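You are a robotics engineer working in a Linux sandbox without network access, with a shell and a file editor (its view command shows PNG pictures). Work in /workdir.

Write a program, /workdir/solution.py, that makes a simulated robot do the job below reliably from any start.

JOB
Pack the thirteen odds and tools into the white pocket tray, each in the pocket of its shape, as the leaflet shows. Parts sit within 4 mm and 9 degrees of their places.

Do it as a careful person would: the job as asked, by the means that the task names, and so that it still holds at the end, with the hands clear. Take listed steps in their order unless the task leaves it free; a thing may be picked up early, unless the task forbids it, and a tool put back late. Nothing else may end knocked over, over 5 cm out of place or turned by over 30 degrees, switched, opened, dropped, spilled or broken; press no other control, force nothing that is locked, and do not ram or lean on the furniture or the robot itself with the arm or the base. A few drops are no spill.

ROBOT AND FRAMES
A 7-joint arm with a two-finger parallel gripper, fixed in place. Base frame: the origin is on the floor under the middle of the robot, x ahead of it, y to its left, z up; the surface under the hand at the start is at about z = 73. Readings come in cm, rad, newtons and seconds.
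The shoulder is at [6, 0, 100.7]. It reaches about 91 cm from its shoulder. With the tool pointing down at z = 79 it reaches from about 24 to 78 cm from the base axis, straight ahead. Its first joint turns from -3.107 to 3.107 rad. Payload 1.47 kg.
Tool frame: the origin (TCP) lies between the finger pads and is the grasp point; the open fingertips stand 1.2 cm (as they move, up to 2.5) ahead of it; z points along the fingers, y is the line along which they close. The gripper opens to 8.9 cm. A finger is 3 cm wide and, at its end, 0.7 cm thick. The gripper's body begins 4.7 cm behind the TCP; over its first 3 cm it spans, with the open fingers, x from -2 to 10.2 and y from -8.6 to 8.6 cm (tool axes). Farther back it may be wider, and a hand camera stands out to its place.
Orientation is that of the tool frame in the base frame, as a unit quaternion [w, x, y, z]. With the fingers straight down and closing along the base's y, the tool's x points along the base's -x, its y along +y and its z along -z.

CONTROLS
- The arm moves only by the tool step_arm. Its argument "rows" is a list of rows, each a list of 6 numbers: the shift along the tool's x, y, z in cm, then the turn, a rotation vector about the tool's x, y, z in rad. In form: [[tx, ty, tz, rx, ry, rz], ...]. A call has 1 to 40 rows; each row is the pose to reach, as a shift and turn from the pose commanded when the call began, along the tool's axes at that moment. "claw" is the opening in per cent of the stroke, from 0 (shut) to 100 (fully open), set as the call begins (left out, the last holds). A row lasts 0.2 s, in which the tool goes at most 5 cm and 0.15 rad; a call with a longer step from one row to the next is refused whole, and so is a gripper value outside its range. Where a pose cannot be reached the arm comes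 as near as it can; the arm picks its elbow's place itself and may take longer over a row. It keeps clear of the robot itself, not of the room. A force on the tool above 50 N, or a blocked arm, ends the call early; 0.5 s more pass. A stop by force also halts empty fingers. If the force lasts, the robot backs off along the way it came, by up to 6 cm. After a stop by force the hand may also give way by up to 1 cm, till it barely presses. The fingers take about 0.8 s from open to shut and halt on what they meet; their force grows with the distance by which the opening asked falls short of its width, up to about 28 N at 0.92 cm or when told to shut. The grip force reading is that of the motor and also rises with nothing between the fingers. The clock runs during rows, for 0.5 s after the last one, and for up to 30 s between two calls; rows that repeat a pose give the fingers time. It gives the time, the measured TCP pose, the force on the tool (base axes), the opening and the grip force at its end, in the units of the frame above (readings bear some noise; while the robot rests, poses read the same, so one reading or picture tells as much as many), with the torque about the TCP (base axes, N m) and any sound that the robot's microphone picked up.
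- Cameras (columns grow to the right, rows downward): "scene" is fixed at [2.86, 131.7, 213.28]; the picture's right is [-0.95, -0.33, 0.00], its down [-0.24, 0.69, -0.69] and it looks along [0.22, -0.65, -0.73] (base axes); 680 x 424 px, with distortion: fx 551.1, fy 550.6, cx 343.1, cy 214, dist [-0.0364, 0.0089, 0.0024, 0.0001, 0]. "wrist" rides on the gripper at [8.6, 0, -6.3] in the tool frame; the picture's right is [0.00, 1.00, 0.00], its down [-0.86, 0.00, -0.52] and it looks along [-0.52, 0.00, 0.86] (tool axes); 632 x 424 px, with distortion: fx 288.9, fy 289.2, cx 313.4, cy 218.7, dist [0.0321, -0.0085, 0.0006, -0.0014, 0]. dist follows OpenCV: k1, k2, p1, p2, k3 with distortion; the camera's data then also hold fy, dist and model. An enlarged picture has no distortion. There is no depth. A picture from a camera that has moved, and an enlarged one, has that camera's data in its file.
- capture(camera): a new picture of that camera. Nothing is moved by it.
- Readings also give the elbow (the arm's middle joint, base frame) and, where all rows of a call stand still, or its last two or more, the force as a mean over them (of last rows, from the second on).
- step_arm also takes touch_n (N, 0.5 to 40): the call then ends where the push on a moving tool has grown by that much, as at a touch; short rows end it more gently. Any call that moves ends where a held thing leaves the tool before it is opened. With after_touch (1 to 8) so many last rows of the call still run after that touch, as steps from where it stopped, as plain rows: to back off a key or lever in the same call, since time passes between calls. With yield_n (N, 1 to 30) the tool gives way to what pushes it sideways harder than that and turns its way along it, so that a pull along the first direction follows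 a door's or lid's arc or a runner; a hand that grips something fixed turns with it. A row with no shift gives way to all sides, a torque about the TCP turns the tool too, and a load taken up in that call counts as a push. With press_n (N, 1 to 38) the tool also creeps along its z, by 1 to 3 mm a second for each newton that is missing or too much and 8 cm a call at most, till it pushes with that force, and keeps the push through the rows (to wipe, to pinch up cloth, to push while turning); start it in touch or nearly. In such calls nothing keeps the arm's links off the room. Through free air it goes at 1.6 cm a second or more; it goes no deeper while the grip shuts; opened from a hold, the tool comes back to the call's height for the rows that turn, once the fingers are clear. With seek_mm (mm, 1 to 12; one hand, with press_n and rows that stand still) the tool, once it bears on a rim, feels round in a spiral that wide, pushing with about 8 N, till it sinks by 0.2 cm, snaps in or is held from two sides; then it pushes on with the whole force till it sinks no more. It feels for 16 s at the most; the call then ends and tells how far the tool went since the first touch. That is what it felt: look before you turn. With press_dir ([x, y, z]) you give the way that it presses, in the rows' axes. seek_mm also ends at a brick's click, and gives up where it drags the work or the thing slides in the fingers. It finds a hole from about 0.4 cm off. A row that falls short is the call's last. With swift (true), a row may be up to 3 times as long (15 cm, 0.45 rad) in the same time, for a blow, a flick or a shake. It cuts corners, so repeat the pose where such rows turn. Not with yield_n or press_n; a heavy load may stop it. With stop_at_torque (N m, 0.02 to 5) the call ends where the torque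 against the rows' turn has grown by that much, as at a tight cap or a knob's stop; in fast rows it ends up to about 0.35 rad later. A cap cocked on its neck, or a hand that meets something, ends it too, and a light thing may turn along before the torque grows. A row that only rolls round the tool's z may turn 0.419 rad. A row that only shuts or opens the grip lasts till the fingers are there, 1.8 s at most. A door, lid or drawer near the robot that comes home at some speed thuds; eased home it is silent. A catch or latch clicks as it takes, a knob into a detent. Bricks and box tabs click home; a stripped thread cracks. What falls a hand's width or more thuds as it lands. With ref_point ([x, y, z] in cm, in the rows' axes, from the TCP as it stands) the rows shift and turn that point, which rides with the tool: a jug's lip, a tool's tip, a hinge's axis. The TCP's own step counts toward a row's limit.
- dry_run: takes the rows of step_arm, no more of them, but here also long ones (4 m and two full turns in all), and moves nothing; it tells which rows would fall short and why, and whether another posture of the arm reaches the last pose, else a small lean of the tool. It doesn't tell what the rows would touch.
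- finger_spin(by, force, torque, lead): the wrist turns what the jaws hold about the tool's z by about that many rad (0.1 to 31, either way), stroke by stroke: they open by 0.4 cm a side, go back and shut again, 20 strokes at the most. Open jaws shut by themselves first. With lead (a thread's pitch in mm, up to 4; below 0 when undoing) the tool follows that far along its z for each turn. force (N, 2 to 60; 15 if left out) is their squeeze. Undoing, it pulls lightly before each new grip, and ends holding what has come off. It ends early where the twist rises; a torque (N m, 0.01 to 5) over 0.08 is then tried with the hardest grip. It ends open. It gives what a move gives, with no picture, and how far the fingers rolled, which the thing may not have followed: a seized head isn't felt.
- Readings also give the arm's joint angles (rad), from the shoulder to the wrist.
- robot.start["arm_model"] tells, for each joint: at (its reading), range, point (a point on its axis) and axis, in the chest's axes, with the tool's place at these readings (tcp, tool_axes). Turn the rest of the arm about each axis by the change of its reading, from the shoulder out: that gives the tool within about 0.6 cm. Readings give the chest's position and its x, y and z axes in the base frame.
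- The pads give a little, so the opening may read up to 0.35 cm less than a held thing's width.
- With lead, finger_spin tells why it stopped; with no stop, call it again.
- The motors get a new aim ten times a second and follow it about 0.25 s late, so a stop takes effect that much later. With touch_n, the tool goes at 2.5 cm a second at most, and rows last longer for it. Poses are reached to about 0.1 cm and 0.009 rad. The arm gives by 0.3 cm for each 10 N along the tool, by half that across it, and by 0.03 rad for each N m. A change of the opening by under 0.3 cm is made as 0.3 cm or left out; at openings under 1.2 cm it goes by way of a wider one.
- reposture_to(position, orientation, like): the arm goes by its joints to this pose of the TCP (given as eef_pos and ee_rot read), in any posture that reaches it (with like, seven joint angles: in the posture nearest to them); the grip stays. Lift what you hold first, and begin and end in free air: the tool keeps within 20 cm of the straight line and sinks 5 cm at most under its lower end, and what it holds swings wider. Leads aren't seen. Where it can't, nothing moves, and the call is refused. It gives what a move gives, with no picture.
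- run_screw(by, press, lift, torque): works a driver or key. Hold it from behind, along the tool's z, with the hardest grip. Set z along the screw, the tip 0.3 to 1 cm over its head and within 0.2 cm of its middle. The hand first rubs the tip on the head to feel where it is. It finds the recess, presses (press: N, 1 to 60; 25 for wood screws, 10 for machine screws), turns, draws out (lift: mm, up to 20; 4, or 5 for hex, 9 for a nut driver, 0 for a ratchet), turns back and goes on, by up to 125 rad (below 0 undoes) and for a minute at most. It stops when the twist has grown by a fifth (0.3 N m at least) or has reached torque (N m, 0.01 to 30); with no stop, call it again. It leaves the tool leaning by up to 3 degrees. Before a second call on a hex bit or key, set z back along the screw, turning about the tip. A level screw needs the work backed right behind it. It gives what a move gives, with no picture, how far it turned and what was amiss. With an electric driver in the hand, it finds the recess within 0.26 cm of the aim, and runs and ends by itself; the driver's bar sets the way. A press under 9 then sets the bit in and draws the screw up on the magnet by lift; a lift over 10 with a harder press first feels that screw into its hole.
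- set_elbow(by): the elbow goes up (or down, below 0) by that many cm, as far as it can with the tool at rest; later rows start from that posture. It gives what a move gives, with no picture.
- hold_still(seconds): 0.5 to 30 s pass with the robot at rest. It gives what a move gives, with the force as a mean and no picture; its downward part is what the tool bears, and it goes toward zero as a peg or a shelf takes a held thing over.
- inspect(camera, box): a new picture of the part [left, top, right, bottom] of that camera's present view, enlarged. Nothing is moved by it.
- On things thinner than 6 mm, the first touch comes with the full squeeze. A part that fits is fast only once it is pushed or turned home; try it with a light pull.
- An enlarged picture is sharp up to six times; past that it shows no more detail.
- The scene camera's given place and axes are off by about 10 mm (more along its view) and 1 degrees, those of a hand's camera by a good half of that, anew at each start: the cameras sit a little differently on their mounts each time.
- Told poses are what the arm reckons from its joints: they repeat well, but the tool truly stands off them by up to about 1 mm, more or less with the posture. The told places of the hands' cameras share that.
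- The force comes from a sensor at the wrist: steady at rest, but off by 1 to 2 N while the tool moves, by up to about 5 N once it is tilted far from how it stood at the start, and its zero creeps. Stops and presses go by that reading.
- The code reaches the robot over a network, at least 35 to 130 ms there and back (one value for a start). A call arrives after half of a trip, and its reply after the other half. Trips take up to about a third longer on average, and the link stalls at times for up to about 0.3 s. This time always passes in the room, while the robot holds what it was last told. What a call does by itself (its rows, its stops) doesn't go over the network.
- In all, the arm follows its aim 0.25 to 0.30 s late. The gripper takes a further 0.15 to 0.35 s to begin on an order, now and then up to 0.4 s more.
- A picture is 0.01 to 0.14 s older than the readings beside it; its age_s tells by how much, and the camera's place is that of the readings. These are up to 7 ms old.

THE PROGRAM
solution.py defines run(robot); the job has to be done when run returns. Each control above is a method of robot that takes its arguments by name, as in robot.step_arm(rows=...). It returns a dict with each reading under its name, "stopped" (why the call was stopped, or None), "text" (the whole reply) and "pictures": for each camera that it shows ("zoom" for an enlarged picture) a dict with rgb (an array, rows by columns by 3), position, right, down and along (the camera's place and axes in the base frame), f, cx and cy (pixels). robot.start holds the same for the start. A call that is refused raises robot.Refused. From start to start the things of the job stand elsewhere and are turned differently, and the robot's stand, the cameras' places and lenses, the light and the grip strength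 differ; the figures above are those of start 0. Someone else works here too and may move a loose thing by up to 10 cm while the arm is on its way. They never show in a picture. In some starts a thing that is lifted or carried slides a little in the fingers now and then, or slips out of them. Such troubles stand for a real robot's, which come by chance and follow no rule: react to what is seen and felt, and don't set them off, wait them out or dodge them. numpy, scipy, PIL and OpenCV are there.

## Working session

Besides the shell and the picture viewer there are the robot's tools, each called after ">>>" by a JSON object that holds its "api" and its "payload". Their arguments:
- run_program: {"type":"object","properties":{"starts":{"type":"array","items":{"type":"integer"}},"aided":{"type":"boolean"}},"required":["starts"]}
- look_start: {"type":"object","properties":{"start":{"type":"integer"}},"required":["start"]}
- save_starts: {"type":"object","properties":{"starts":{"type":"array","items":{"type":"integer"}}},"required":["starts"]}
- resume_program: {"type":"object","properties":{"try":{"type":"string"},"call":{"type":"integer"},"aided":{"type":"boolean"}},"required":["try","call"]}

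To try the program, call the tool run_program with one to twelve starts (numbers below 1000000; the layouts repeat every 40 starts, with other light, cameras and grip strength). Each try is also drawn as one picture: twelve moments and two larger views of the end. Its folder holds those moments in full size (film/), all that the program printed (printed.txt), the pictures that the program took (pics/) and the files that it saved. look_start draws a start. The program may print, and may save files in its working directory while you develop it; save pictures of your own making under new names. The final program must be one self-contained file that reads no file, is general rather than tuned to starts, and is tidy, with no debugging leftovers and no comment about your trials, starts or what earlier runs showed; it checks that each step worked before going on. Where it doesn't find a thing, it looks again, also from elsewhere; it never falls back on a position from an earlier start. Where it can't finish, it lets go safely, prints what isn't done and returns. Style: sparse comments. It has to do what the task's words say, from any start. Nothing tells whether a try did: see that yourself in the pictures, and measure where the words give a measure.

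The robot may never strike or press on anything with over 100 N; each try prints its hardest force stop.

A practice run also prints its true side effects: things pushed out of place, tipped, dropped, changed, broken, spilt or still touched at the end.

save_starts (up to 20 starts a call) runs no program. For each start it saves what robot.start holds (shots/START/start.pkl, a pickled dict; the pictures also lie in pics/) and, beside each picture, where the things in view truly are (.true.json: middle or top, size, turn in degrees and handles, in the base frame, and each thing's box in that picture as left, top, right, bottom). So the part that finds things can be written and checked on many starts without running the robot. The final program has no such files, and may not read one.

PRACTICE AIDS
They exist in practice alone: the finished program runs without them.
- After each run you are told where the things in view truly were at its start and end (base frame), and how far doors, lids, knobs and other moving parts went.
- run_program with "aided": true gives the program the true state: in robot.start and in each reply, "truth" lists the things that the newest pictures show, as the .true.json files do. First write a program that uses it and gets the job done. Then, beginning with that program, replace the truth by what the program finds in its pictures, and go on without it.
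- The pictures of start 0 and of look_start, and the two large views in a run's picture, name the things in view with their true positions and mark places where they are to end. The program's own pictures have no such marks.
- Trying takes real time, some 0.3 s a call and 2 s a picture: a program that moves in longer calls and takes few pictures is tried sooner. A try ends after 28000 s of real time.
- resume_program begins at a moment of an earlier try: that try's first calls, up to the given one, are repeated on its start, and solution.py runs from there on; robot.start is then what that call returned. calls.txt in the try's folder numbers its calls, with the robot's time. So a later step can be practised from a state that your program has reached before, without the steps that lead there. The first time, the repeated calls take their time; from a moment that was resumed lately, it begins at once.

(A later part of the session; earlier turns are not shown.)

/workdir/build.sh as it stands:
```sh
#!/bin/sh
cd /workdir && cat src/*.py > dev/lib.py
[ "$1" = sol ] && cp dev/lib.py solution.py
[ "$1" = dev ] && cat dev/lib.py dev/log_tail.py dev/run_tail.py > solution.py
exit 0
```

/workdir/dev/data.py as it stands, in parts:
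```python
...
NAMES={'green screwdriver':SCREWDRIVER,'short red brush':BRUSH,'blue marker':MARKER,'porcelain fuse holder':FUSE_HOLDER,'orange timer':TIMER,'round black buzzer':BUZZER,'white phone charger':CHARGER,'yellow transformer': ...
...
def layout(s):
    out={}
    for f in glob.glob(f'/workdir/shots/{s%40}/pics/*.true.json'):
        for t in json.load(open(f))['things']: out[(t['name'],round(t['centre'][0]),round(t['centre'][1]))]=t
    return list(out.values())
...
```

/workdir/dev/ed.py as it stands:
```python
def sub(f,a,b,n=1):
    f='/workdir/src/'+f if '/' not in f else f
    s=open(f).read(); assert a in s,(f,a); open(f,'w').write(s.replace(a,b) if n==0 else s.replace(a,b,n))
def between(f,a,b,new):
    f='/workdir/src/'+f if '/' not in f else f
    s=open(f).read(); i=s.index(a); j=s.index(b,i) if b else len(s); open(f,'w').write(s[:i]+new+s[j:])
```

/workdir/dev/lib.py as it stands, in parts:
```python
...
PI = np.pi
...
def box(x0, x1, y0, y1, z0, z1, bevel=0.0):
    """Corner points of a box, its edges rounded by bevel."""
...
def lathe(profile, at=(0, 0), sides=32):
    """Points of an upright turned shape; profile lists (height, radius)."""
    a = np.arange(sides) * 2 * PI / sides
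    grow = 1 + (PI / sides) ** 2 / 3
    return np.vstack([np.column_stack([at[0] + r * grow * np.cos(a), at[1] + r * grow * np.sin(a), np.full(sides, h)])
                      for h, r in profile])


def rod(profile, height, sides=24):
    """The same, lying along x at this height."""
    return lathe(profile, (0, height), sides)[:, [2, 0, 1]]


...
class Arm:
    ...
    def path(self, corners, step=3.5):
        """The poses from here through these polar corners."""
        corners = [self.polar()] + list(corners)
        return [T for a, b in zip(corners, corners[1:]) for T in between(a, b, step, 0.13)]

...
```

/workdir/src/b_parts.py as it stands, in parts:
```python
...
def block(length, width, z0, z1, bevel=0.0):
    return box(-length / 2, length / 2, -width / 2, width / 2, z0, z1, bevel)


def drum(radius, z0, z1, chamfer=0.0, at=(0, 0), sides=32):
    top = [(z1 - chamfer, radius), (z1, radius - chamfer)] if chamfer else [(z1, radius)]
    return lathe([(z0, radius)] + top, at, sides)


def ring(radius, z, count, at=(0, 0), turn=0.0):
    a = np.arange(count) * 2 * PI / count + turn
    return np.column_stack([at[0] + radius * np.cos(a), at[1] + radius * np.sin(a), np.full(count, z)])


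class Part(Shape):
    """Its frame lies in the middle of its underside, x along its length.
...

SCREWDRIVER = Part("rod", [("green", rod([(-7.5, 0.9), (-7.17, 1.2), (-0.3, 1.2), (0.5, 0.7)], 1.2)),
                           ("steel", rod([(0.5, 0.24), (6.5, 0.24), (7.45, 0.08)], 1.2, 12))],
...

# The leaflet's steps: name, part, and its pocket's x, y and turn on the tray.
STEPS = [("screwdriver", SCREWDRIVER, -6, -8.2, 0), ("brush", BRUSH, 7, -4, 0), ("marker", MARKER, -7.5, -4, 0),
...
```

```bash
cd /workdir && cat dev/fit2.py dev/log_tail.py dev/run_tail.py dev/data.py dev/ed.py dev/t_slide.py
```

```text
"""colour-aware refit of model sizes over close views"""
import sys; sys.path.insert(0,'/workdir/dev')
from data import *
def cap(l,w,z0,z1,b):
    p=block(l,w,z0-b,z1,b); p[:,2]=np.maximum(p[:,2],z0); return p
def foot(l,w,z0,z1,b):
    p=block(l,w,z0,z1+b,b); p[:,2]=np.minimum(p[:,2],z1); return p
M={}
M['screwdriver']=(dict(r=1.2,x0=-7.5,c0=.33,r0=.9,x1=.5,c1=.8,r1=.7,s=.24,t0=6.5,t1=7.45),lambda p:[("green",rod([(p.x0,p.r0),(p.x0+p.c0,p.r),(p.x1-p.c1,p.r),(p.x1,p.r1)],1.2)),("steel",rod([(p.x1,p.s),(p.t0,p.s),(p.t1,.08)],1.2,12))])
M['brush']=(dict(x0=-6.35,w=.8,h=1.5,x1=-.25,w1=1.24,h1=1.62,x2=.83,w2=1.28,h2=1.66,x3=3.42,w3=1.2,h3=1.63,x4=6.4),lambda p:[("red",box(p.x0,.2,-p.w,p.w,.3,p.h,.3)),("red",box(p.x1,1.1,-p.w1,p.w1,.18,p.h1,.25)),("steel",box(p.x2,p.x3,-p.w2,p.w2,.14,p.h2,.05)),("black",box(p.x3,p.x4,-p.w3,p.w3,.17,p.h3))])
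M['marker']=(dict(x0=-6.,r=.94,b0=-5.57,b1=-4.58,c=2.25,rc=.98,x1=6.03),lambda p:[("white",rod([(p.x0,.76),(p.x0+.18,p.r),(p.c,p.r)],.95)),("blue",rod([(p.b0,p.r+.015),(p.b1,p.r+.015)],.95)),("blue",rod([(p.c,p.rc),(p.x1-.13,p.rc),(p.x1,p.rc-.12)],.95))])
M['holder']=(dict(l=5.6,w=2.4,h=2.38,a=3.2,b=1.2),lambda p:[("white",block(p.l,p.w,0,p.h,.12)),("brick",block(p.a,p.b,p.h,p.h+.02))])
M['timer']=(dict(r=2.6,h=2.4,c=.25,c0=.15,f=2.25,k=.78,kh=3.1),lambda p:[("orange",lathe([(0,p.r-p.c0),(p.c0,p.r),(p.h-p.c,p.r),(p.h,p.r-p.c)])),("white",drum(p.f,p.h,p.h+.02)),("black",drum(p.k,p.h+.02,p.kh,.08,sides=24))])
M['buzzer']=(dict(r=2.,h=2.,c=.1,f=1.66,fh=2.1),lambda p:[("black",drum(p.r,0,p.h,p.c)),("steel",drum(p.f,p.h,p.fh))])
M['charger']=(dict(l=4.8,w=3.6,h=2.8,b=.3,a=1.3,c=.6),lambda p:[("white",block(p.l,p.w,0,p.h,p.b)),("black",block(p.a,p.c,p.h,p.h+.01))])
M['transformer']=(dict(l=3.97,w=2.97,h=3.02,a=2.6,c=3.0,t=3.5,b=.4),lambda p:[("iron",block(p.l,p.w,0,p.h)),("yellow",cap(p.a,p.c,p.h,p.t,p.b))])
M['bottle']=(dict(l=4.2,w=2.2,h=5.,b=.25,r=.8,t=6.8),lambda p:[("wine",block(p.l,p.w,0,p.h,p.b)),("gold",drum(p.r,p.h,p.t,.08,sides=24))])
M['battery']=(dict(l=2.6,w=1.7,m=3.25,h=4.55,b=.12,x=.64,r1=.35,r2=.28,t=4.82),lambda p:[("teal",foot(p.l,p.w,0,p.m,p.b)),("copper",cap(p.l,p.w,p.m,p.h,p.b)),("steel",drum(p.r1,p.h,p.t,.05,at=(p.x,0),sides=12)),("steel",drum(p.r2,p.h,p.t,.05,at=(-p.x,0),sides=12))])
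M['capacitor']=(dict(r=1.25,h=4.18,c=.13,f=.93),lambda p:[("navy",drum(p.r,0,p.h,p.c)),("steel",drum(p.f,p.h,p.h+.02))])
M['motor']=(dict(r=1.6,b=.76,h=3.8,c=.14,g=.44,g0=4.7,g1=5.28),lambda p:[("black",drum(p.r,0,p.b)),("can",drum(p.r,p.b,p.h,p.c)),("can",drum(.15,p.h,p.g0,sides=8)),("gold",drum(p.g,p.g0,p.g1,.05,sides=12))])
from types import SimpleNamespace as NS
def observations(name,runs):
    obs=[(w,('z',tuple(t['centre'])),tpose(t),[]) for w,t in zooms0() if NAME[NAMES[t['name']]]==name]
    for r in runs:
        for e in log(r):
            if 'mount' not in e or e['n']<23: continue
            p=list(e['pic'].values())[0]
            for t in e['out'].get('truth') or ():
                if t['name'] in NAMES and NAME[NAMES[t['name']]]==name and t['tilt']==0 and t['foot_top_z'][0]==73.0 and np.linalg.norm(np.array(t['centre'])-p['position'])<19:
                    obs.append((view_of(r,e),(r,tuple(t['centre'])),tpose(t),[]))
    return obs
def refit(name,runs):
    p0,build=M[name];keys=list(p0);x=np.array([p0[k] for k in keys]);x0=x.copy()
    pts=lambda x:np.vstack([q for _,q in build(NS(**dict(zip(keys,x))))])
    obs=observations(name,runs)[:70];inst=sorted({o[1] for o in obs})
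    S=Shape(build(NS(**p0)))
    Ts=[fit_pose([w],S,T,(.1,.1,.02,.003,.003,.01),0.2).T for w,_,T,_ in obs]
    for it,reach in enumerate((.16,.12,.09,.07,.06,.05)):
        S=Shape(build(NS(**dict(zip(keys,x)))));P0=pts(x);dP=[(pts(x+d)-P0)/1e-3 for d in np.eye(len(x))*1e-3]
        n=len(x);N=n+3*len(obs)+2*len(inst);H=np.zeros((N,N));g=np.zeros(N);sup=[]
        for i,((w,key,T0,_),T) in enumerate(zip(obs,Ts)):
            sc=w.f/np.linalg.norm(T[:3,3]-w.eye);m=match_outline(w,S,T,max(1.6,reach*sc),[])
            j=n+3*i;k=n+3*len(obs)+2*inst.index(key)
            for a in range(2):
                J=np.zeros(N);J[j+a]=1;J[k+a]=-1;H+=np.outer(J,J)/.04**2;g+=J*(T-T0)[a,3]/.04**2
            H[j+2,j+2]+=1/.02**2;H[k,k]+=1;H[k+1,k+1]+=1
            if not m: continue
            local,normal,found,trust=m
            A,B=S.points[S.edges[:,0]],S.points[S.edges[:,1]]
            t=np.clip(((local[:,None]-A)*(B-A)).sum(2)/((B-A)**2).sum(1),0,1);ed=np.linalg.norm(A+t[...,None]*(B-A)-local[:,None],axis=2).argmin(1);t=t[np.arange(len(ed)),ed][:,None]
            f=lambda l,T=T:((w.project(apply(T,l))-found)*normal).sum(1)/sc
            r=f(local);J=np.zeros((len(r),N))
            for a,d in enumerate(dP): J[:,a]=(f(local+1e-3*(d[S.edges[ed,0]]*(1-t)+d[S.edges[ed,1]]*t))-r)/1e-3
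            J[:,j]=(f(local,shifted(T,(1e-3,0,0)))-r)/1e-3;J[:,j+1]=(f(local,shifted(T,(0,1e-3,0)))-r)/1e-3;J[:,j+2]=(f(local,T@pose(turn=(0,0,1e-3)))-r)/1e-3
            wt=trust/(1+(r/(.5*reach))**2)**2/.03**2/max(1,len(r)/60);H+=J.T@(J*wt[:,None]);g+=J.T@(wt*r)
            sup.append((np.minimum(1,2*trust)*np.exp(-.5*(r/.03)**2)).mean())
        H[:n,:n]+=np.eye(n)/.05**2;g[:n]+=(x-x0)/.05**2
        d=-np.linalg.solve(H,g);x=x+d[:n]
        Ts=[shifted(T@pose(turn=(0,0,d[n+3*i+2])),(*d[n+3*i:n+3*i+2],0)) for i,T in enumerate(Ts)]
        if it==0: s0=np.mean(sup)
    print(name,len(obs),round(s0,2),round(np.mean(sup),2),' '.join(f'{k}={a:g}>{b:.2f}' for k,a,b in zip(keys,x0,x)))
    return S,obs,Ts
if __name__=='__main__':
    for name in sys.argv[1:] or M: refit(name,['011_start0','011_start1','011_start7'])


LOG = []
_look = Arm.look


class _Spy:
    def __init__(self, robot):
        self.r = robot; self.start = robot.start; self.Refused = robot.Refused; self.n = 0; self.truth = robot.start.get('truth')

    def __getattr__(self, name):
        def call(**kw):
            self.n += 1
            out = getattr(self.r, name)(**kw)
            self.truth = out.get('truth', self.truth)
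            e = dict(n=self.n, call=name, kw={k: v for k, v in kw.items() if k != 'rows'}, rows=len(kw.get('rows', ())),
                     out={k: v for k, v in out.items() if k != 'pictures'},
                     pic={c: {k: v for k, v in p.items() if k != 'rgb'} for c, p in out.get('pictures', {}).items()})
            LOG.append(e)
            return out
        return call


def _dump():
    import pickle
    pickle.dump(LOG, open('log.pkl', 'wb'))


def _look2(self, box=None):
    v = _look(self, box)
    LOG[-1].update(tool=self.reading, aim=self.aim, opening=self.opening, fix=self.fix, mount=self.mount)
    return v


Arm.look = _look2


_trace = []


def trace(*a):
    _trace.append(' '.join(str(x) for x in (_spy.n, *a)))
    if LOG:
        LOG[-1].setdefault('trace', []).append(a)


def _state(job):
    s = job.scene
    return dict(tray=s.tray, leaflet=s.leaflet, items={i.name: (i.T, i.packed) for i in s.items},
                held=job.held and (job.held.name, job.grip))


def _wrap(name):
    f = getattr(Job, name)

    def g(self, *a, **k):
        before = _state(self)
        e = LOG[-1] if LOG else {}
        out = f(self, *a, **k)
        if name == 'take':
            e = LOG[-1]
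        e.setdefault('steps', []).append((name, [getattr(x, 'name', None) for x in a], before, _state(self)))
        return out
    setattr(Job, name, g)


for _n in ('sight_held', 'seated', 'refresh', 'take'):
    _wrap(_n)


def run(robot):
    global _spy
    import time
    np.set_printoptions(suppress=True, linewidth=200, legacy='1.25')
    _spy = _Spy(robot)
    try:
        Job(_spy).run()
    finally:
        _dump()
        open('trace.txt', 'w').write('\n'.join(_trace) + '\n')
        print('cpu', round(time.process_time()), 'calls', _spy.n)
import sys,pickle,glob,json; sys.path.insert(0,'/workdir/dev')
from lib import *
np.set_printoptions(suppress=True,linewidth=200,precision=3)
NAMES={'green screwdriver':SCREWDRIVER,'short red brush':BRUSH,'blue marker':MARKER,'porcelain fuse holder':FUSE_HOLDER,'orange timer':TIMER,'round black buzzer':BUZZER,'white phone charger':CHARGER,'yellow transformer':TRANSFORMER,'dark red scent bottle':BOTTLE,'teal block battery':BATTERY,'tall blue capacitor':CAPACITOR,'round silver motor':MOTOR}
NAME={v:k.split()[-1] for k,v in NAMES.items()}
def tpose(t): return pose([*t['centre'][:2],t['foot_top_z'][0]],[0,0,np.radians(t['yaw'])])
def layout(s):
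    out={}
    for f in glob.glob(f'/workdir/shots/{s%40}/pics/*.true.json'):
        for t in json.load(open(f))['things']: out[(t['name'],round(t['centre'][0]),round(t['centre'][1]))]=t
    return list(out.values())
S8=(0,1,2,6,7,8,16,23,30,33,36,39)
def views008(s):
    fix=pickle.load(open('/workdir/dev/fix008.pkl','rb'))[s]
    out=[]
    V=pickle.load(open(f'/workdir/runs/008_start{s}/views.pkl','rb'))[:8]
    for v in V:
        w=View(v,fix)
        for h in finger_hulls(v['open']): w.cover(w.blind,apply(v['tool'],h))
        out.append(w)
    tr={}
    for v in V:
        for t in v['truth']: tr[(t['name'],round(t['centre'][0]),round(t['centre'][1]))]=t
    return out,list(tr.values())
def zooms0():
    he=pickle.load(open('/workdir/dev/he0.pkl','rb'))
    return [(View(v,pose(he[:3],he[3:6])),v['truth']) for v in pickle.load(open('/workdir/dev/views0.pkl','rb')) if v['name'] in NAMES]
def draw(im,w,P,T,col=(255,0,255),k=1):
    uv=w.project(apply(T,P.outline(apply(inv(T),w.eye),w.f*k,300)[0]))
    for p in uv: cv2.circle(im,tuple((((p+.5)*k-.5)*16).astype(int)),10,col,-1,cv2.LINE_AA,4)
S9=(0,1,2,5,6,7,15,16,19,21,29,32)
def log(run):
    L=pickle.load(open(f'/workdir/runs/{run}/log.pkl','rb'))
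    fs=sorted([f for f in glob.glob(f'/workdir/runs/{run}/pics/*.png') if '/000_' not in f],key=lambda f:int(f.split('/')[-1].split('_')[0]))
    for e,f in zip([e for e in L if e['pic']],fs): e['file']=f
    return L
def picture(run,e):
    c,p=list(e['pic'].items())[0]
    return dict(p,rgb=cv2.imread(e['file'])[:,:,::-1])
def view_of(run,e,fix=None):
    a=Arm.__new__(Arm);a.mount=e['mount'];a.fix=e['fix'] if fix is None else fix
    a.reading=e['tool'];a.opening=e['opening']
    return a.view(picture(run,e))
def load(run,fix=None):
    L=log(run);tr={}
    for e in L:
        for t in e['out'].get('truth') or (): tr[(t['name'],round(t['centre'][0]),round(t['centre'][1]))]=t
    return [view_of(run,e,fix) for e in L if 'tool' in e],list(tr.values())
ITEM={s[0]:s[1] for s in STEPS}
def sheet(ims,cols=3,size=(420,420),out='/tmp/a.png'):
    ims=[cv2.resize(i,size,interpolation=cv2.INTER_CUBIC) if i.shape[1::-1]!=size else i for i in ims]
    while len(ims)%cols: ims.append(np.zeros_like(ims[0]))
    cv2.imwrite(out,np.vstack([np.hstack(ims[i:i+cols]) for i in range(0,len(ims),cols)])[:,:,::-1])
def crop(w,P,Ts,size=420,label='',margin=1.35):
    uv=w.project(apply(Ts[0],P.points)); c=(uv.min(0)+uv.max(0))/2; h=max(20,(uv.max(0)-uv.min(0)).max()/2*margin); k=size/2/h
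    M=np.array([[k,0,size/2-k*c[0]],[0,k,size/2-k*c[1]]])
    im=cv2.warpAffine(w.rgb,M,(size,size),flags=cv2.INTER_CUBIC)
    for T,col in zip(Ts,((255,0,255),(0,255,255),(0,255,0))):
        if col is None: continue
        uv=w.project(apply(T,P.outline(apply(inv(T),w.eye),w.f*k/3,300)[0])); uv=uv[w.sees(uv)]
        for p in uv: cv2.circle(im,tuple(((p*k+M[:,2])*16).astype(int)),14,col,-1,cv2.LINE_AA,4)
    cv2.putText(im,str(label),(4,16),0,0.55,(255,255,0),1,cv2.LINE_AA)
    return im
def matches(w,P,T,reach=0.06,size=500,around=None,things=(),label=''):
    """crop with model outline (magenta) and found edges (green trusted)"""
    uv=w.project(apply(T,P.points if around is None else around)); c=(uv.min(0)+uv.max(0))/2; h=(uv.max(0)-uv.min(0)).max()/2*1.12; k=size/2/h
    M=np.array([[k,0,size/2-k*c[0]],[0,k,size/2-k*c[1]]]); im=cv2.warpAffine(w.rgb,M,(size,size),flags=cv2.INTER_CUBIC)
    m=match_outline(w,P,T,max(1.6,reach*w.f/np.linalg.norm(T[:3,3]-w.eye)),things)
    if m:
        for p,q,t in zip(w.project(apply(T,m[0])),m[2],m[3]):
            cv2.circle(im,tuple(((p*k+M[:,2])*16).astype(int)),10,(255,0,255),-1,cv2.LINE_AA,4)
            if t>0.3: cv2.circle(im,tuple(((q*k+M[:,2])*16).astype(int)),10,(0,255,255),-1,cv2.LINE_AA,4)
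    cv2.putText(im,str(label),(4,16),0,0.55,(255,255,0),1,cv2.LINE_AA)
    return im
def sub(f,a,b,n=1):
    f='/workdir/src/'+f if '/' not in f else f
    s=open(f).read(); assert a in s,(f,a); open(f,'w').write(s.replace(a,b) if n==0 else s.replace(a,b,n))
def between(f,a,b,new):
    f='/workdir/src/'+f if '/' not in f else f
    s=open(f).read(); i=s.index(a); j=s.index(b,i) if b else len(s); open(f,'w').write(s[:i]+new+s[j:])
import sys; sys.path.insert(0,'/workdir/dev')
from data import *
for r in sys.argv[1:]:
    L=log(r);ref=None
    for e in L:
        for st in e.get('steps',()):
            if st[0] in('take','sight_held') and st[3]['held'] and 'mount' in e:
                name,grip=st[3]['held'];P=ITEM[name]
                p=list(e['pic'].values())[0];tool=frame(p['right'],p['down'],p['along'],p['position'])@inv(e['mount'])
                mid=apply(tool@grip,P.middle)
                ts=[t for t in e['out']['truth'] if NAMES.get(t['name']) is P]
                if not ts: continue
                t=min(ts,key=lambda t:np.linalg.norm(t['centre']-mid));loc=apply(inv(tool),t['centre'])
                err=apply(grip,P.middle)-loc
                if st[0]=='take': ref=loc;tilt=t['tilt'];last=loc
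                elif np.linalg.norm(loc-last)>0.2 or np.linalg.norm(err)>0.3: print(r,e['n'],name,'true slide',(loc-ref).round(1),'tilt',tilt,t['tilt'],'est err',err.round(1));last=loc
```

```bash
cd /workdir && cp -r src /tmp/src_v2 && cat > /tmp/e1.py <<'EOF'
import sys; sys.path.insert(0,'/workdir/dev')
from ed import *
f='b_parts.py'
sub(f,'''def drum(''','''def cut(points, z0, z1):
    return np.column_stack([points[:, :2], np.clip(points[:, 2], z0, z1)])


def drum(''')
between(f,'SCREWDRIVER = Part(','# The leaflet\'s steps','''SCREWDRIVER = Part("rod", [("green", rod([(-7.52, 0.9), (-7.25, 1.2), (-0.3, 1.2), (0.5, 0.7)], 1.2)),
                           ("steel", rod([(0.5, 0.22), (6.5, 0.22), (7.45, 0.08)], 1.2, 12))],
                   (-6.0, -0.4, -1.2, 1.2, 0, 2.4), 1.3)
BRUSH = Part("block", [("red", box(-6.38, 0.2, -0.8, 0.8, 0.3, 1.44, 0.3)),
                       ("red", box(-0.25, 1.1, -1.24, 1.24, 0.18, 1.58, 0.25)),
                       ("steel", box(0.8, 3.44, -1.3, 1.3, 0.14, 1.66, 0.05)),
                       ("black", box(3.44, 6.44, -1.2, 1.2, 0.17, 1.63))],
             (-0.2, 3.0, -1.3, 1.3, 0.1, 1.7), 0.8)
MARKER = Part("rod", [("white", rod([(-5.98, 0.76), (-5.8, 0.95), (2.23, 0.95)], 0.95)),
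                      ("blue", rod([(-5.57, 0.965), (-4.58, 0.965)], 0.95)),
                      ("blue", rod([(2.23, 1.0), (5.9, 1.0), (6.03, 0.88)], 0.95))],
              (-2.5, 2.5, -0.95, 0.95, 0, 1.9), 0.9)
FUSE_HOLDER = Part("block", [("white", block(5.6, 2.4, 0, 2.38, 0.12)), ("brick", block(3.2, 1.2, 2.38, 2.4))],
                   (-2.8, 2.8, -1.2, 1.2, 0, 2.4), 1.2)
TIMER = Part("drum", [("orange", lathe([(0, 2.37), (0.22, 2.59), (2.21, 2.59), (2.42, 2.38)])),
                      ("white", drum(2.24, 2.42, 2.44)), ("black", drum(0.78, 2.44, 3.1, 0.08, sides=24))],
             (-2.6, 2.6, -2.6, 2.6, 0, 2.3), 1.1,
             marks=(ring(1.8, 2.44, 12), ring(1.8, 2.44, 12, turn=PI / 12)), repeats=12)
BUZZER = Part("drum", [("black", drum(2.0, 0, 1.92)), ("steel", drum(1.65, 1.92, 2.15))],
              (-2, 2, -2, 2, 0, 1.9), 1.0)
CHARGER = Part("block", [("white", block(4.8, 3.6, 0, 2.8, 0.3)), ("black", block(1.3, 0.6, 2.8, 2.81))],
               (-2.4, 2.4, -1.8, 1.8, 0.2, 2.6), 1.2,
               marks=(box(-0.3, 0.3, 0.1, 0.15, 2.81, 2.81), box(-1.3, 1.3, -0.5, 0.5, 2.8, 2.8)), repeats=1)
TRANSFORMER = Part("block", [("iron", block(3.96, 2.96, 0, 3.14)), ("yellow", cut(block(2.56, 2.97, 2, 3.6, 0.38), 3.14, 4))],
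                   (-2, 2, -1.5, 1.5, 0, 3.0), 1.3)
BOTTLE = Part("block", [("wine", block(4.17, 2.17, 0, 5.02, 0.25)), ("gold", drum(0.8, 5.02, 6.8, 0.08, sides=24))],
              (-2.1, 2.1, -1.1, 1.1, 0.2, 4.8), 1.6)
BATTERY = Part("block", [("teal", cut(block(2.58, 1.68, 0, 4.54, 0.16), 0, 3.35)),
                         ("copper", cut(block(2.58, 1.68, 0, 4.54, 0.16), 3.35, 5)),
                         ("steel", drum(0.34, 4.54, 4.8, 0.05, (0.63, 0), 12)),
                         ("steel", drum(0.27, 4.54, 4.8, 0.05, (-0.63, 0), 12))],
               (-1.3, 1.3, -0.85, 0.85, 0.1, 4.4), 1.6,
               marks=(ring(0.3, 4.8, 12, (0.64, 0)), ring(0.55, 4.55, 12, (0.64, 0))), repeats=1)
CAPACITOR = Part("drum", [("navy", drum(1.24, 0, 4.18, 0.11)), ("steel", drum(0.93, 4.18, 4.2))],
                 (-1.25, 1.25, -1.25, 1.25, 0, 4.0), 1.6,
                 marks=(box(-0.5, 0.5, 0, 0, 4.3, 4.5), box(-0.5, 0.5, -0.2, 0.2, 4.3, 4.5)), repeats=2)
MOTOR = Part("drum", [("black", drum(1.6, 0, 0.7)), ("can", drum(1.6, 0.7, 3.77, 0.14)),
                      ("can", drum(0.15, 3.77, 4.69, sides=8)), ("gold", drum(0.44, 4.69, 5.25, 0.05, sides=12))],
             (-1.6, 1.6, -1.6, 1.6, 0, 3.6), 1.6)

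''')
EOF
python /tmp/e1.py && ./build.sh && cat dev/t_find.py && cat runs/011_start0/trace.txt | cut -c1-150 | head -120
```

```text
from data import *
import time
res=[];t0=time.time();n=0
for s in S8 if len(sys.argv)<2 else map(int,sys.argv[1:]):
    W,tr=views008(s); th=[(NAMES[t['name']],tpose(t)) for t in tr if t['name'] in NAMES]
    tray=tpose([t for t in tr if 'tray' in t['name']][0])
    things=[(Shape([('white',block(30.8,21.8,0,2.2))]),tray)]
    for vi,w in enumerate(W[:4]):
        w.cover(w.known,apply(tray,things[0][0].points))
        for P in NAME:
            fits=search(w,P,73,w.on_level([w.centre],73)[0],45,things);n+=1
            truths=[T for Q,T in th if Q is P]
            got=set()
            for f in fits:
                e=[np.linalg.norm(apply(f.T,P.middle)-apply(T,P.middle)) for T in truths];k=int(np.argmin(e))
                dy=wrap(heading(f.T[:3,0])-heading(truths[k][:3,0]),2*PI/P.turns) if P.turns else 0
                ok=e[k]<.5 and abs(dy)<.15
                if ok and k in got: continue
                if ok: got.add(k)
                res.append((s,vi,NAME[P],ok,e[k],dy,f.rating,f.support,*f.colour,f.visible,w.project(apply(f.T,P.middle)).round()))
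            for k,T in enumerate(truths):
                vis=w.sees(w.project(apply(T,P.surface[0]))).mean()
                if k not in got and vis>.8: print('missed',s,vi,NAME[P],round(vis,2),w.project(apply(T,P.middle)).round(),round(judge(w,P,fit_pose(w,P,T,(1,1,.05,.01,.01,.3),.3),w.blind).rating,2))
print((time.time()-t0)/n)
for nm in NAME.values():
    good=np.array([r[4:12] for r in res if r[2]==nm and r[3] and r[11]>.8]);bad=sorted([r for r in res if r[2]==nm and not r[3] and r[11]>.7],key=lambda r:-r[6])
    print(nm,len(good),'err',np.percentile(good[:,0],[50,100]),'rating',np.percentile(good[:,2],[0,10,50]),'sup',np.percentile(good[:,3],[0,50]),'odds',np.percentile(good[:,6],[0,50]))
    for r in bad[:3]: print('     ',r[:2],np.array(r[4:12]),r[12])
22 calibrated [-0.02 -0.06 -1.36] [45.51 17.79 73.  ] [0.04 0.09 0.06 0.04 0.07 0.05 0.04 0.09]
22 leaflet 64
22 found charger 0.9 [52.8 42.9 74.4] [-0.  0.  1.]
22 found brush 0.88 [50.  -7.7 73.8] [-0.  0.  1.]
22 found transformer 0.86 [29.7  6.3 74.8] [-0. -0.  1.]
22 found marker 0.86 [60.5 42.9 74. ] [-0.  0.  1.]
22 found first capacitor 0.78 [62.1  0.5 75.1] [ 0. -0.  1.]
22 found fuse holder 0.77 [ 35.6 -13.6  74.2] [-0. -0.  1.]
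22 found second capacitor 0.75 [61.8 30.9 75.1] [-0.  0.  1.]
22 found buzzer 0.73 [ 64.6 -17.4  74. ] [ 0. -0.  1.]
22 found screwdriver 0.66 [33.9 39.2 74.2] [-0. -0.  1.]
22 found battery 0.6 [39.  55.6 75.4] [-0. -0.  1.]
22 found timer 0.56 [31.3 -2.7 74.6] [-0. -0.  1.]
22 found motor 0.51 [28.5 48.8 75.6] [-0.  0.  1.]
24 dry 6, 37, 38, 39, 40 (row 32: joint 7 at its end (1 is at the shoulder); short by 0.2 cm and 1.012 rad; another posture of the arm reaches the las
25 move screwdriver True 6.0 (0, 0) [ 0.9  49.84 76.35 -0.   -0.   -0.95] [ 0.71 41.4  77.24 -0.    0.    0.85]
28 sight screwdriver (0.61, 0.69, 1.0, array([ 0.21, -0.12, -0.01]))
30 sight screwdriver (0.45, 0.54, 1.0, array([-0.04, -0.01, -0.01]))
32 down True [-0.   -0.    0.01]
33 gripped 2.4 2.4
34 in hand 0.46 209 [-0.07  0.    0.04] [ 0.     0.003 -0.001]
37 held 0.52 0.72 209 [ 0.07  0.07 -0.13] [ 0.001 -0.01  -0.006]
37 line up 0.14 0.96
39 held 0.72 0.72 210 [-0. -0.  0.] [-0.     0.     0.001]
39 line up 0.02 0.97
41 lowered 0.0 False to seat 0.66 [0.03 0.04]
47 seated screwdriver True 0.8 255 [ 0.01 -0.08  0.13] 0.33 [ 0.     0.026 -0.014]
49 move brush True 3.0 (0, 0) [-0.18 46.29 76.38  0.   -0.   -0.18] [ 0.25 36.6  77.92 -0.    0.   -1.83]
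52 sight brush (0.75, 0.77, 1.0, array([-0.21,  0.06, -0.01]))
54 sight brush (0.46, 0.64, 1.0, array([-0.05,  0.  ,  0.02]))
56 down True [ 0.01 -0.02 -0.03]
57 gripped 2.59 2.6
58 in hand 0.71 166 [ 0.18 -0.09  0.02] [ 0.002  0.011 -0.004]
61 held 0.57 0.72 165 [-0.09 -0.01 -0.01] [ 0.     0.01  -0.001]
61 line up 0.13 0.95
63 held 0.75 0.75 165 [-0.   -0.01 -0.  ] [0.    0.    0.001]
63 line up 0.08 0.94
65 lowered -0.01 False to seat 0.02 [0.05 0.1 ]
71 seated brush True 0.74 407 [ 0.11 -0.04  0.05] 0.11 [-0.    -0.009  0.004]
73 dry row 38, 39, 40 (row 38: joint 7 at its end (1 is at the shoulder); short by 0.2 cm and 1.396 rad; another posture of the arm reaches the last p
74 move marker True 5.9 (0, 0) [ 0.67 69.37 76.14 -0.   -0.    0.9 ] [ 0.62 43.64 77.4  -0.    0.   -2.2 ]
77 sight marker (0.89, 0.9, 1.0, array([-0.1 , -0.04,  0.03]))
79 sight marker (0.83, 0.88, 1.0, array([0.02, 0.06, 0.05]))
81 down True [-0.02  0.05  0.02]
82 gripped 1.82 1.9
83 in hand 0.86 180 [-0.02 -0.01 -0.  ] [0.003 0.    0.002]
86 held 0.82 0.82 181 [-0.01  0.01  0.02] [-0.001 -0.003 -0.002]
86 line up 0.09 0.91
88 held 0.89 0.9 181 [-0.01  0.01  0.02] [-0.    -0.003 -0.002]
88 line up 0.06 0.89
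90 lowered 0.05 False to seat 0.39 [-0.01  0.03]
96 seated marker True 0.87 335 [-0.04  0.11  0.06] 0.08 [ 0.    -0.002  0.014]
98 move fuse holder True 3.0 (0, 0) [-0.43 32.58 76.58 -0.   -0.    0.7 ] [ 0.26 32.34 77.57  0.    0.   -0.27]
101 sight fuse holder (0.82, 0.9, 1.0, array([-0.01, -0.02, -0.02]))
103 sight fuse holder (0.75, 0.93, 1.0, array([-0.01, -0.01,  0.01]))
105 down True [-0.03 -0.08 -0.03]
106 gripped 5.6 5.6
107 in hand 0.94 211 [ 0.03 -0.07  0.  ] [-0.002  0.009  0.011]
110 held 0.84 0.84 211 [ 0. -0. -0.] [-0.    -0.001  0.   ]
110 line up 0.12 0.82
112 held 0.93 0.94 207 [ 0.04  0.   -0.03] [-0.004  0.001 -0.   ]
112 line up 0.07 0.83
114 lowered 0.07 True to seat -0.03 [0.1  0.04]
120 seated fuse holder True 0.87 407 [ 0.1   0.06 -0.01] 0.04 [-0.022 -0.011 -0.015]
122 move timer True 2.6 (0, 0) [-0.1  25.36 76.58  0.    0.    0.02] [ 0.61 49.7  77.69 -0.02 -0.02 -0.62]
125 sight timer (0.66, 0.71, 1.0, array([0.04, 0.  , 0.04]))
126 marks [  7.2   9.6 197.2]
127 move timer True 2.7 (0, 0) [-0.1  25.42 76.61 -0.    0.   -0.01] [ 0.61 49.72 77.69 -0.02 -0.03 -0.62]
129 sight timer (0.69, 0.74, 1.0, array([-0.03,  0.  ,  0.03]))
131 sight timer (0.61, 0.69, 1.0, array([-0.02, -0.01, -0.05]))
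133 down True [ 0.01 -0.03 -0.03]
134 gripped 5.18 5.2
135 in hand 0.65 217 [-0.02 -0.02 -0.03] [ 0.    -0.006 -0.084]
138 held 0.77 0.77 220 [-0.04 -0.    0.04] [-0.002  0.     0.001]
138 line up 0.1 0.84
140 held 0.7 0.7 218 [-0.03  0.    0.03] [-0.006  0.001  0.   ]
140 line up 0.02 0.83
142 lowered 0.17 True to seat -0.1 [0.04 0.05]
148 seated timer True 0.81 428 [0.09 0.03 0.07] 0.23 [ 0.018  0.042 -0.03 ]
150 move buzzer True 3.6 (0, 0) [-0.29 61.16 76.62  0.   -0.   -1.15] [ 0.48 45.93 77.83  0.01 -0.   -2.06]
153 sight buzzer (0.81, 0.86, 1.0, array([-0.05,  0.19,  0.03]))
155 sight buzzer (0.73, 0.79, 1.0, array([-0.04, -0.01,  0.03]))
157 down True [-0.02 -0.03  0.  ]
158 gripped 3.97 4.0
159 in hand 0.78 221 [ 0.    0.04 -0.01] [0.012 0.001 0.009]
162 held 0.74 0.74 220 [-0.    0.01  0.  ] [-0.    -0.001  0.   ]
162 line up 0.07 0.88
164 held 0.68 0.68 221 [0.01 0.   0.01] [0. 0. 0.]
164 line up 0.04 0.85
166 lowered 0.09 True to seat -0.1 [0.06 0.03]
172 seated buzzer True 0.85 534 [ 0.04 -0.15  0.18] 0.22 [-0.001 -0.019 -0.006]
174 move charger True 3.0 (0, 0) [ 0.74 63.38 76.93  0.   -0.   -1.  ] [ 0.33 42.95 77.88  0.   -0.   -1.9 ]
177 sight charger (0.79, 0.86, 1.0, array([0.04, 0.02, 0.02]))
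178 marks [174.5 174.5 262.2]
179 move charger True 2.7 (0, 0) [ 0.74 63.39 76.97  0.   -0.   -1.  ] [ 0.33 42.94 77.88  0.   -0.   -1.9 ]
181 sight charger (0.82, 0.86, 1.0, array([-0.01,  0.  ,  0.01]))
183 sight charger (0.78, 0.85, 1.0, array([0.03, 0.01, 0.02]))
185 down True [-0.01 -0.01 -0.02]
186 gripped 3.58 3.6
187 in hand 0.89 185 [ 0.03 -0.05 -0.03] [-0.     0.001  0.001]
190 held 0.88 0.89 183 [-0.01 -0.01  0.01] [ 0.004 -0.001 -0.   ]
190 line up 0.13 0.87
192 held 0.87 0.88 183 [ 0.02  0.   -0.01] [-0.001 -0.003 -0.002]
192 line up 0.08 0.85
194 lowered 0.18 False to seat -0.1 [-0.04  0.07]
200 seated charger True 0.84 374 [-0.01  0.13 -0.03] -0.01 [-0.005 -0.006  0.004]
202 move transformer True 3.0 (0, 0) [ 0.27 24.36 77.16 -0.01  0.   -0.61] [ 0.17 41.21 77.92  0.02 -0.   -1.74]
205 sight transformer (0.76, 0.8, 1.0, array([-0.01,  0.03, -0.04]))
207 sight transformer (0.76, 0.8, 1.0, array([-0.04,  0.02, -0.  ]))
209 down True [ 0.02 -0.05 -0.  ]
210 gripped 3.01 3.0
211 in hand 0.68 124 [ 0.07 -0.03  0.07] [0.002 0.006 0.011]
214 held 0.82 0.86 123 [-0.05  0.05  0.06] [-0.001 -0.009 -0.006]
214 line up 0.05 0.81
216 held 0.53 0.77 121 [ 0.83 -0.15 -0.66] [-0.012 -0.101 -0.005]
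216 line up 1.08 0.81
218 short  [ 0.   -0.19 -0.57] [-0. -0.  0.]
219 held 0.45 0.61 123 [-0.65  0.11  0.48] [0.004 0.057 0.018]
219 line up 0.78 0.81
221 held 0.49 0.74 112 [-0.01  0.02 -0.11] [-0.013 -0.241 -0.011]
```

```bash
cd /workdir && cat > /tmp/q.py <<'EOF'
import sys; sys.path.insert(0,'/workdir/dev')
from data import *
from collections import Counter
c=Counter();ex={}
for s in range(40):
    for t in layout(s):
        if t['name'] not in NAMES: c[t['name']]+=1; ex[t['name']]=t
for k in c: print(k,c[k],ex[k]['size'],ex[k]['foot_top_z'])
EOF
python /tmp/q.py; for r in 0 1 7; do grep -n -B4 "slipped" runs/011_start$r/trace.txt | cut -c1-130; done
```

```text
white pocket tray 40 [30.8, 21.8, 2.2] [73.0, 75.2]
peg tin 2 [12.0, 10.0, 4.0] [73.0, 77.0]
stub aerial 14 [2.3, 2.3, 7.0] [73.0, 80.0]
yellow peg 2 [7.4, 1.9, 1.5] [73.0, 74.5]
brass thumb nut 3 [2.5, 2.5, 1.5] [73.0, 74.5]
leaflet 4 [42.0, 19.3, 26.5] [73.0, 99.5]
radio front shell 4 [24.0, 14.0, 4.4] [73.0, 77.4]
white radio knob 1 [3.2, 3.2, 1.8] [73.0, 74.8]
276-447 down True [ 0.07 -0.02  0.01]
277-448 gripped 3.01 3.0
278-449 in hand 0.7 122 [0.12 0.03 0.02] [-0.006 -0.007  0.009]
279-451 short stopped in row 5: the held thing left the tool; the commande [ 0.4  14.19 -1.7 ] [-0.    0.01 -1.08]
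280:451 slipped transformer
140-266 in hand 0.58 97 [0.05 0.   0.03] [ 0.006  0.004 -0.009]
141-267 dry 6, 37, 38, 39, 40 (row 29: joint 7 at its end (1 is at the shoulder); short by 0.2 cm and 1.588 rad; another posture o
142-269 short stopped in row 10: the held thing left the tool; the command [-0.3   0.63  2.71] [ 0.    0.02 -0.01]
143-270 repostured [ 0.13 -0.27  0.01  2.    0.01  1.41 -0.01] 
144:272 slipped battery
381-636 down True [ 0.   -0.04 -0.01]
382-637 gripped 2.42 2.4
383-638 in hand 0.6 175 [0.11 0.05 0.  ] [ 0.    -0.008 -0.008]
384-640 short stopped in row 5: the held thing left the tool; the commande [-41.14  28.85  -1.2 ] [-0.01  0.01 -0.9 ]
385:640 slipped screwdriver
--
390-654 down True [-0.   -0.06  0.04]
391-655 gripped 2.42 2.4
392-656 in hand 0.6 175 [ 0.15 -0.03  0.04] [ 0.005 -0.013 -0.003]
393-658 short stopped in row 6: the held thing left the tool; the commande [-34.04  30.81  -3.35] [-0.01  0.02 -1.11]
394:658 slipped screwdriver
```

```bash
cd /workdir && sed -n 120,330p runs/011_start0/trace.txt | grep -v " sight \| down \| gripped " | cut -c1-140
```

```text
221 held 0.49 0.74 112 [-0.01  0.02 -0.11] [-0.013 -0.241 -0.011]
221 line up 0.73 0.79
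223 short  [0.1  0.21 0.48] [-0.01  0.01 -0.  ]
224 held 0.56 0.93 125 [-0.17  0.04  0.24] [ 0.009  0.262 -0.001]
224 line up 0.64 0.88
227 held 0.53 0.78 114 [ 0.6   0.06 -0.55] [-0.008 -0.226 -0.007]
227 no room 1.11
230 held 0.43 0.77 122 [-0.48 -0.06  0.55] [-0.001  0.131 -0.007]
230 line up 0.6 0.86
233 held 0.73 0.73 122 [-0.02 -0.02  0.01] [-0.001 -0.001 -0.004]
233 line up 0.06 None
235 lowered 0.39 True to seat -0.1 [0.02 0.01]
239 move transformer True 2.7 (0, 0) [ 0.26 24.75 77.41 -0.01  0.   -0.56] [ 0.15 40.88 77.91  0.01 -0.   -1.74]
248 in hand 0.71 118 [-0.03  0.03 -0.05] [0.003 0.004 0.011]
251 held 0.82 0.85 121 [-0.05 -0.02  0.04] [-0.005  0.007  0.005]
251 line up 0.13 0.83
253 held 0.62 0.82 120 [ 0.82  0.   -0.61] [-0.017 -0.023 -0.016]
253 line up 0.91 0.78
254 short  [-0.03 -0.18 -0.38] [-0. -0.  0.]
255 held 0.53 0.66 122 [-0.36  0.12  0.25] [-0.002  0.024  0.017]
255 line up 0.2 0.78
256 short  [-0.01 -0.18 -0.36] [ 0. -0.  0.]
257 held 0.52 0.68 124 [-0.37  0.11  0.25] [0.002 0.026 0.022]
257 line up 0.46 0.78
259 held 0.67 0.67 125 [-0.   -0.   -0.01] [ 0.001  0.    -0.   ]
259 line up 0.35 0.78
261 held 0.33 0.82 115 [ 0.74 -0.09 -0.61] [ 0.001 -0.147  0.002]
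261 no room 1.11
263 short  [-0.4   0.33  0.41] [-0.02 -0.01 -0.01]
264 held 0.33 0.67 116 [-0.61 -0.12  0.57] [0.001 0.018 0.003]
264 line up 0.89 0.84
266 held 0.66 0.79 114 [-0.53  0.02  0.38] [ 0.002 -0.028  0.001]
266 line up 0.04 None
268 lowered 0.63 True to seat -0.1 [0.03 0.05]
272 move transformer True 2.7 (0, 0) [ 0.26 24.83 77.79 -0.01  0.   -0.58] [ 0.15 40.76 77.92 -0.    0.   -1.74]
276 move transformer True 2.6 (0, 0) [ 0.27 24.22 77.    0.   -0.   -0.6 ] [ 0.15 40.73 77.92  0.   -0.   -1.74]
284 in hand 0.59 118 [ 0.05 -0.01  0.07] [-0.003 -0.001  0.025]
287 held 0.78 0.84 119 [ 0.1  -0.04 -0.07] [-0.003  0.    -0.001]
287 line up 0.02 0.8
289 held 0.42 0.8 114 [ 1.   -0.13 -0.77] [-0.009 -0.165 -0.006]
289 no room 1.15
292 held 0.42 0.78 116 [-0.75  0.07  0.69] [-0.001  0.06   0.005]
292 line up 0.7 None
294 held 0.73 0.76 119 [ 0.38 -0.05 -0.39] [-0.007  0.117 -0.021]
294 line up 0.04 None
296 lowered 0.45 True to seat -0.1 [ 0.05 -0.02]
300 move transformer True 2.7 (0, 0) [ 0.27 24.27 77.38 -0.01  0.01 -0.58] [ 0.15 40.75 77.92 -0.    0.   -1.74]
309 in hand 0.71 120 [ 0.02  0.05 -0.05] [-0.005 -0.004 -0.002]
312 held 0.81 0.92 123 [-0.12  0.07  0.09] [ 0.001  0.019 -0.017]
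312 line up 0.05 0.8
314 held 0.64 0.91 115 [ 0.31 -0.   -0.27] [-0.006 -0.146 -0.013]
314 line up 0.59 0.77
317 held 0.57 0.73 123 [ 0.39 -0.07 -0.27] [-0.005  0.199 -0.008]
317 line up 0.74 0.86
320 held 0.53 0.66 121 [-0.24  0.14  0.15] [-0.003 -0.035  0.01 ]
320 line up 0.16 0.81
322 lowered 1.51 True to seat 0.46 [ 0.04 -0.02]
324 held 0.61 0.74 122 [-0.32  0.07  0.21] [-0.01  -0.034  0.001]
324 line up 0.04 0.84
326 lowered 1.45 True to seat 0.48 [ 0.01 -0.03]
328 held 0.61 0.71 122 [-0.3   0.08  0.19] [-0.013 -0.031 -0.009]
328 line up 0.01 0.84
330 lowered 1.48 True to seat 0.47 [-0.02  0.13]
332 held 0.61 0.68 121 [-0.26  0.08  0.16] [-0.005 -0.031  0.002]
332 line up 0.02 0.82
334 lowered 1.47 True to seat 0.47 [-0.01 -0.14]
336 held 0.58 0.7 121 [-0.34  0.07  0.22] [-0.01  -0.032 -0.004]
336 line up 0.07 0.89
338 lowered 1.48 True to seat 0.46 [0.1  0.06]
340 held 0.59 0.71 122 [-0.27  0.08  0.17] [-0.007 -0.032  0.   ]
340 line up 0.06 0.84
342 lowered 1.49 True to seat 0.44 [-0.13  0.05]
346 held 0.36 0.85 119 [-0.73  0.13  0.5 ] [-0.002 -0.08   0.007]
346 line up 0.82 None
348 held 0.71 0.72 120 [ 0.08 -0.02 -0.06] [-0.002 -0.004 -0.   ]
348 line up 0.02 None
350 lowered 0.06 False to seat -0.1 [-0.    0.01]
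354 move transformer True 2.7 (0, 0) [ 0.27 24.31 77.23 -0.01  0.01 -0.6 ] [ 0.16 40.63 77.92 -0.02  0.   -1.75]
362 in hand 0.67 119 [ 0.04  0.07 -0.01] [-0.002 -0.003  0.004]
365 held 0.79 0.88 120 [-0.1   0.05  0.07] [ 0.005  0.021 -0.008]
365 line up 0.08 0.83
367 held 0.61 0.82 114 [ 1.08 -0.19 -0.86] [-0.001 -0.173 -0.002]
367 no room 1.17
370 held 0.48 0.62 121 [-0.19  0.05  0.29] [ 0.005  0.105 -0.011]
370 line up 0.02 0.86
371 short  [ 0.41 -0.16 -0.44] [ 0. -0. -0.]
372 held 0.53 0.86 115 [-1.09  0.19  0.75] [0.007 0.079 0.007]
372 line up 0.76 None
373 short  [-0.38  0.1   0.39] [-0.  0.  0.]
374 held 0.86 0.86 114 [-0.01  0.01  0.01] [-0.001  0.001 -0.002]
374 line up 0.37 None
376 held 0.68 0.81 109 [-0.15  0.05  0.18] [-0.002 -0.121 -0.005]
376 line up 0.03 None
378 lowered 0.13 True to seat -0.1 [-0. -0.]
382 move transformer True 2.7 (0, 0) [ 0.27 24.34 77.27 -0.01  0.01 -0.6 ] [ 0.16 40.57 77.92 -0.02  0.   -1.75]
390 in hand 0.75 122 [ 0.02  0.06 -0.04] [-0.003 -0.002  0.001]
393 held 0.34 0.85 127 [-0.11  0.06  0.56] [-0.003  0.045 -0.006]
393 line up 0.25 0.81
395 held 0.59 0.83 126 [ 0.88 -0.14 -0.7 ] [-0.015 -0.047 -0.011]
395 line up 1.0 0.81
396 short  [-0.02 -0.23 -0.46] [-0.01 -0.01  0.  ]
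397 held 0.4 0.74 130 [-0.67  0.2   0.52] [0.01  0.051 0.017]
397 line up 0.78 0.79
399 held 0.45 0.79 103 [-0.41 -0.07  0.23] [-0.006  0.321 -0.006]
399 line up 1.25 0.78
402 held 0.54 0.9 102 [ 0.31 -0.05 -0.25] [-0.002 -0.033 -0.009]
402 line up 0.63 0.86
404 held 0.58 0.77 127 [0.06 0.01 0.04] [-0.001 -0.286  0.012]
404 line up 0.61 0.85
407 held 0.79 0.83 128 [ 0.07 -0.01 -0.06] [-0.003 -0.028  0.   ]
407 line up 0.01 0.81
409 lowered 1.66 True to seat -0.1 [0.03 0.02]
411 held 0.78 0.89 126 [ 0.76 -0.1  -0.6 ] [-0.016 -0.021 -0.016]
411 line up 0.09 0.86
413 lowered 1.6 True to seat -0.1 [0.02 0.  ]
415 held 0.74 0.79 126 [ 0.09 -0.   -0.07] [-0.006 -0.023 -0.008]
415 line up 0.03 0.78
417 lowered 0.38 True to seat -0.1 [0.03 0.01]
419 held 0.79 0.82 127 [ 0.07  0.   -0.06] [-0.002 -0.013 -0.006]
419 line up 0.03 0.81
421 lowered 1.66 True to seat -0.1 [-0.02 -0.05]
423 held 0.74 0.78 125 [ 0.06  0.   -0.05] [-0.005 -0.023 -0.006]
423 line up 0.04 0.77
425 lowered 1.63 True to seat -0.1 [-0.01  0.06]
427 held 0.82 0.82 127 [ 0.01  0.   -0.02] [ 0.    -0.001 -0.   ]
427 line up 0.03 0.82
429 lowered 0.4 True to seat -0.1 [ 0.   -0.02]
433 held 0.74 0.86 127 [-0.08  0.05  0.06] [-0.004 -0.039 -0.009]
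433 line up 0.14 0.95
435 held 0.64 0.7 126 [-0.21  0.05  0.16] [ 0.002 -0.041 -0.001]
435 line up 0.02 0.71
437 lowered 0.11 True to seat -0.1 [ 0.05 -0.  ]
441 move transformer True 2.7 (0, 0) [ 0.27 24.16 77.28 -0.    0.   -0.6 ] [ 0.16 40.54 77.92 -0.01  0.   -1.76]
449 in hand 0.7 122 [0.12 0.03 0.02] [-0.006 -0.007  0.009]
451 short stopped in row 5: the held thing left the tool; the commande [ 0.4  14.19 -1.7 ] [-0.    0.01 -1.08]
451 slipped transformer
465 found bottle 0.74 [28.6 30.5 74.1] [-0. -1.  0.]
466 move bottle True 10.1 (0, 0) [ 0.91 37.28 76.17  0.38 -0.38 -2.36] [ 0.57 53.12 77.94 -0.58 -0.85 -0.59]
475 in hand 0.71 171 [ 0.03 -0.07  0.08] [-0.001 -0.008 -0.   ]
476 dry 20, 21, 22, 23 (row 17: joint 1, 6 at its end (1 is at the shoulder); short by 0.5 cm and 0.105 rad; another posture of the arm reac
479 repostured [ 0.89 -0.27  0.02  1.99  0.    1.42  0.  ] 
482 held 0.42 0.74 171 [-0.34 -0.02  0.3 ] [-0.013 -0.005  0.002]
482 line up 0.32 0.88
484 held 0.75 0.75 170 [ 0. -0.  0.] [0.    0.    0.001]
484 line up 0.08 0.94
486 lowered -0.08 False to seat -0.1 [0.01 0.03]
492 seated bottle True 0.77 397 [-0.03  0.02 -0.05] 0.01 [-0.017  0.019  0.002]
495 repostured [ 0.67 -0.27  0.01  2.    0.01  1.41 -0.01] 
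497 move battery True 1.8 (0, 0) [ 1.04 64.65 77.29  0.   -0.   -0.04] [ 0.45 51.91 77.91 -0.    0.    1.09]
501 marks [ 95.1  95.1 108.3]
502 move battery True 1.8 (0, 0) [ 1.04 64.54 77.26 -0.01 -0.    0.03] [ 0.45 51.91 77.91  0.   -0.    1.09]
510 in hand 0.67 98 [-0.06 -0.03 -0.02] [0.001 0.006 0.01 ]
513 held 0.38 0.63 107 [-0.3  -0.    0.46] [0.004 0.127 0.006]
513 line up 0.61 0.79
516 held 0.51 0.61 97 [ 0.56 -0.02 -0.48] [ 0.005 -0.171 -0.006]
516 line up 0.07 0.82
518 lowered 1.34 True to seat -0.1 [ 0.01 -0.01]
520 held 0.55 0.63 99 [ 0.14  0.01 -0.1 ] [ 0.014 -0.054  0.017]
520 line up 0.03 0.84
522 lowered 1.32 True to seat -0.1 [ 0.05 -0.03]
524 held 0.55 0.62 104 [0.   0.02 0.01] [ 0.021 -0.026  0.007]
524 line up 0.06 0.82
526 lowered 1.43 True to seat -0.1 [0.04 0.03]
528 held 0.63 0.67 101 [ 0.17  0.01 -0.13] [ 0.007 -0.054  0.005]
528 line up 0.09 0.83
530 lowered -0.03 False to seat -0.1 [ 0.03 -0.09]
536 seated battery True 0.69 314 [-0.04 -0.03 -0.05] -0.03 [-0.001  0.019 -0.015]
538 move first capacitor True 2.0 (0, 0) [ 0.02 56.03 77.25 -0.   -0.    1.48] [ 0.36 49.74 77.98 -0.02  0.01  1.18]
542 marks [  7.   33.9 127.2]
543 move first capacitor True 2.1 (0, 0) [ 0.01 56.06 77.18  0.   -0.    1.6 ] [ 0.36 49.73 77.9  -0.   -0.   -0.39]
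552 in hand 0.85 175 [ 0.03 -0.04  0.03] [-0.    -0.002  0.   ]
555 held 0.89 0.91 176 [-0.04 -0.01  0.04] [ 0.001  0.005 -0.001]
```

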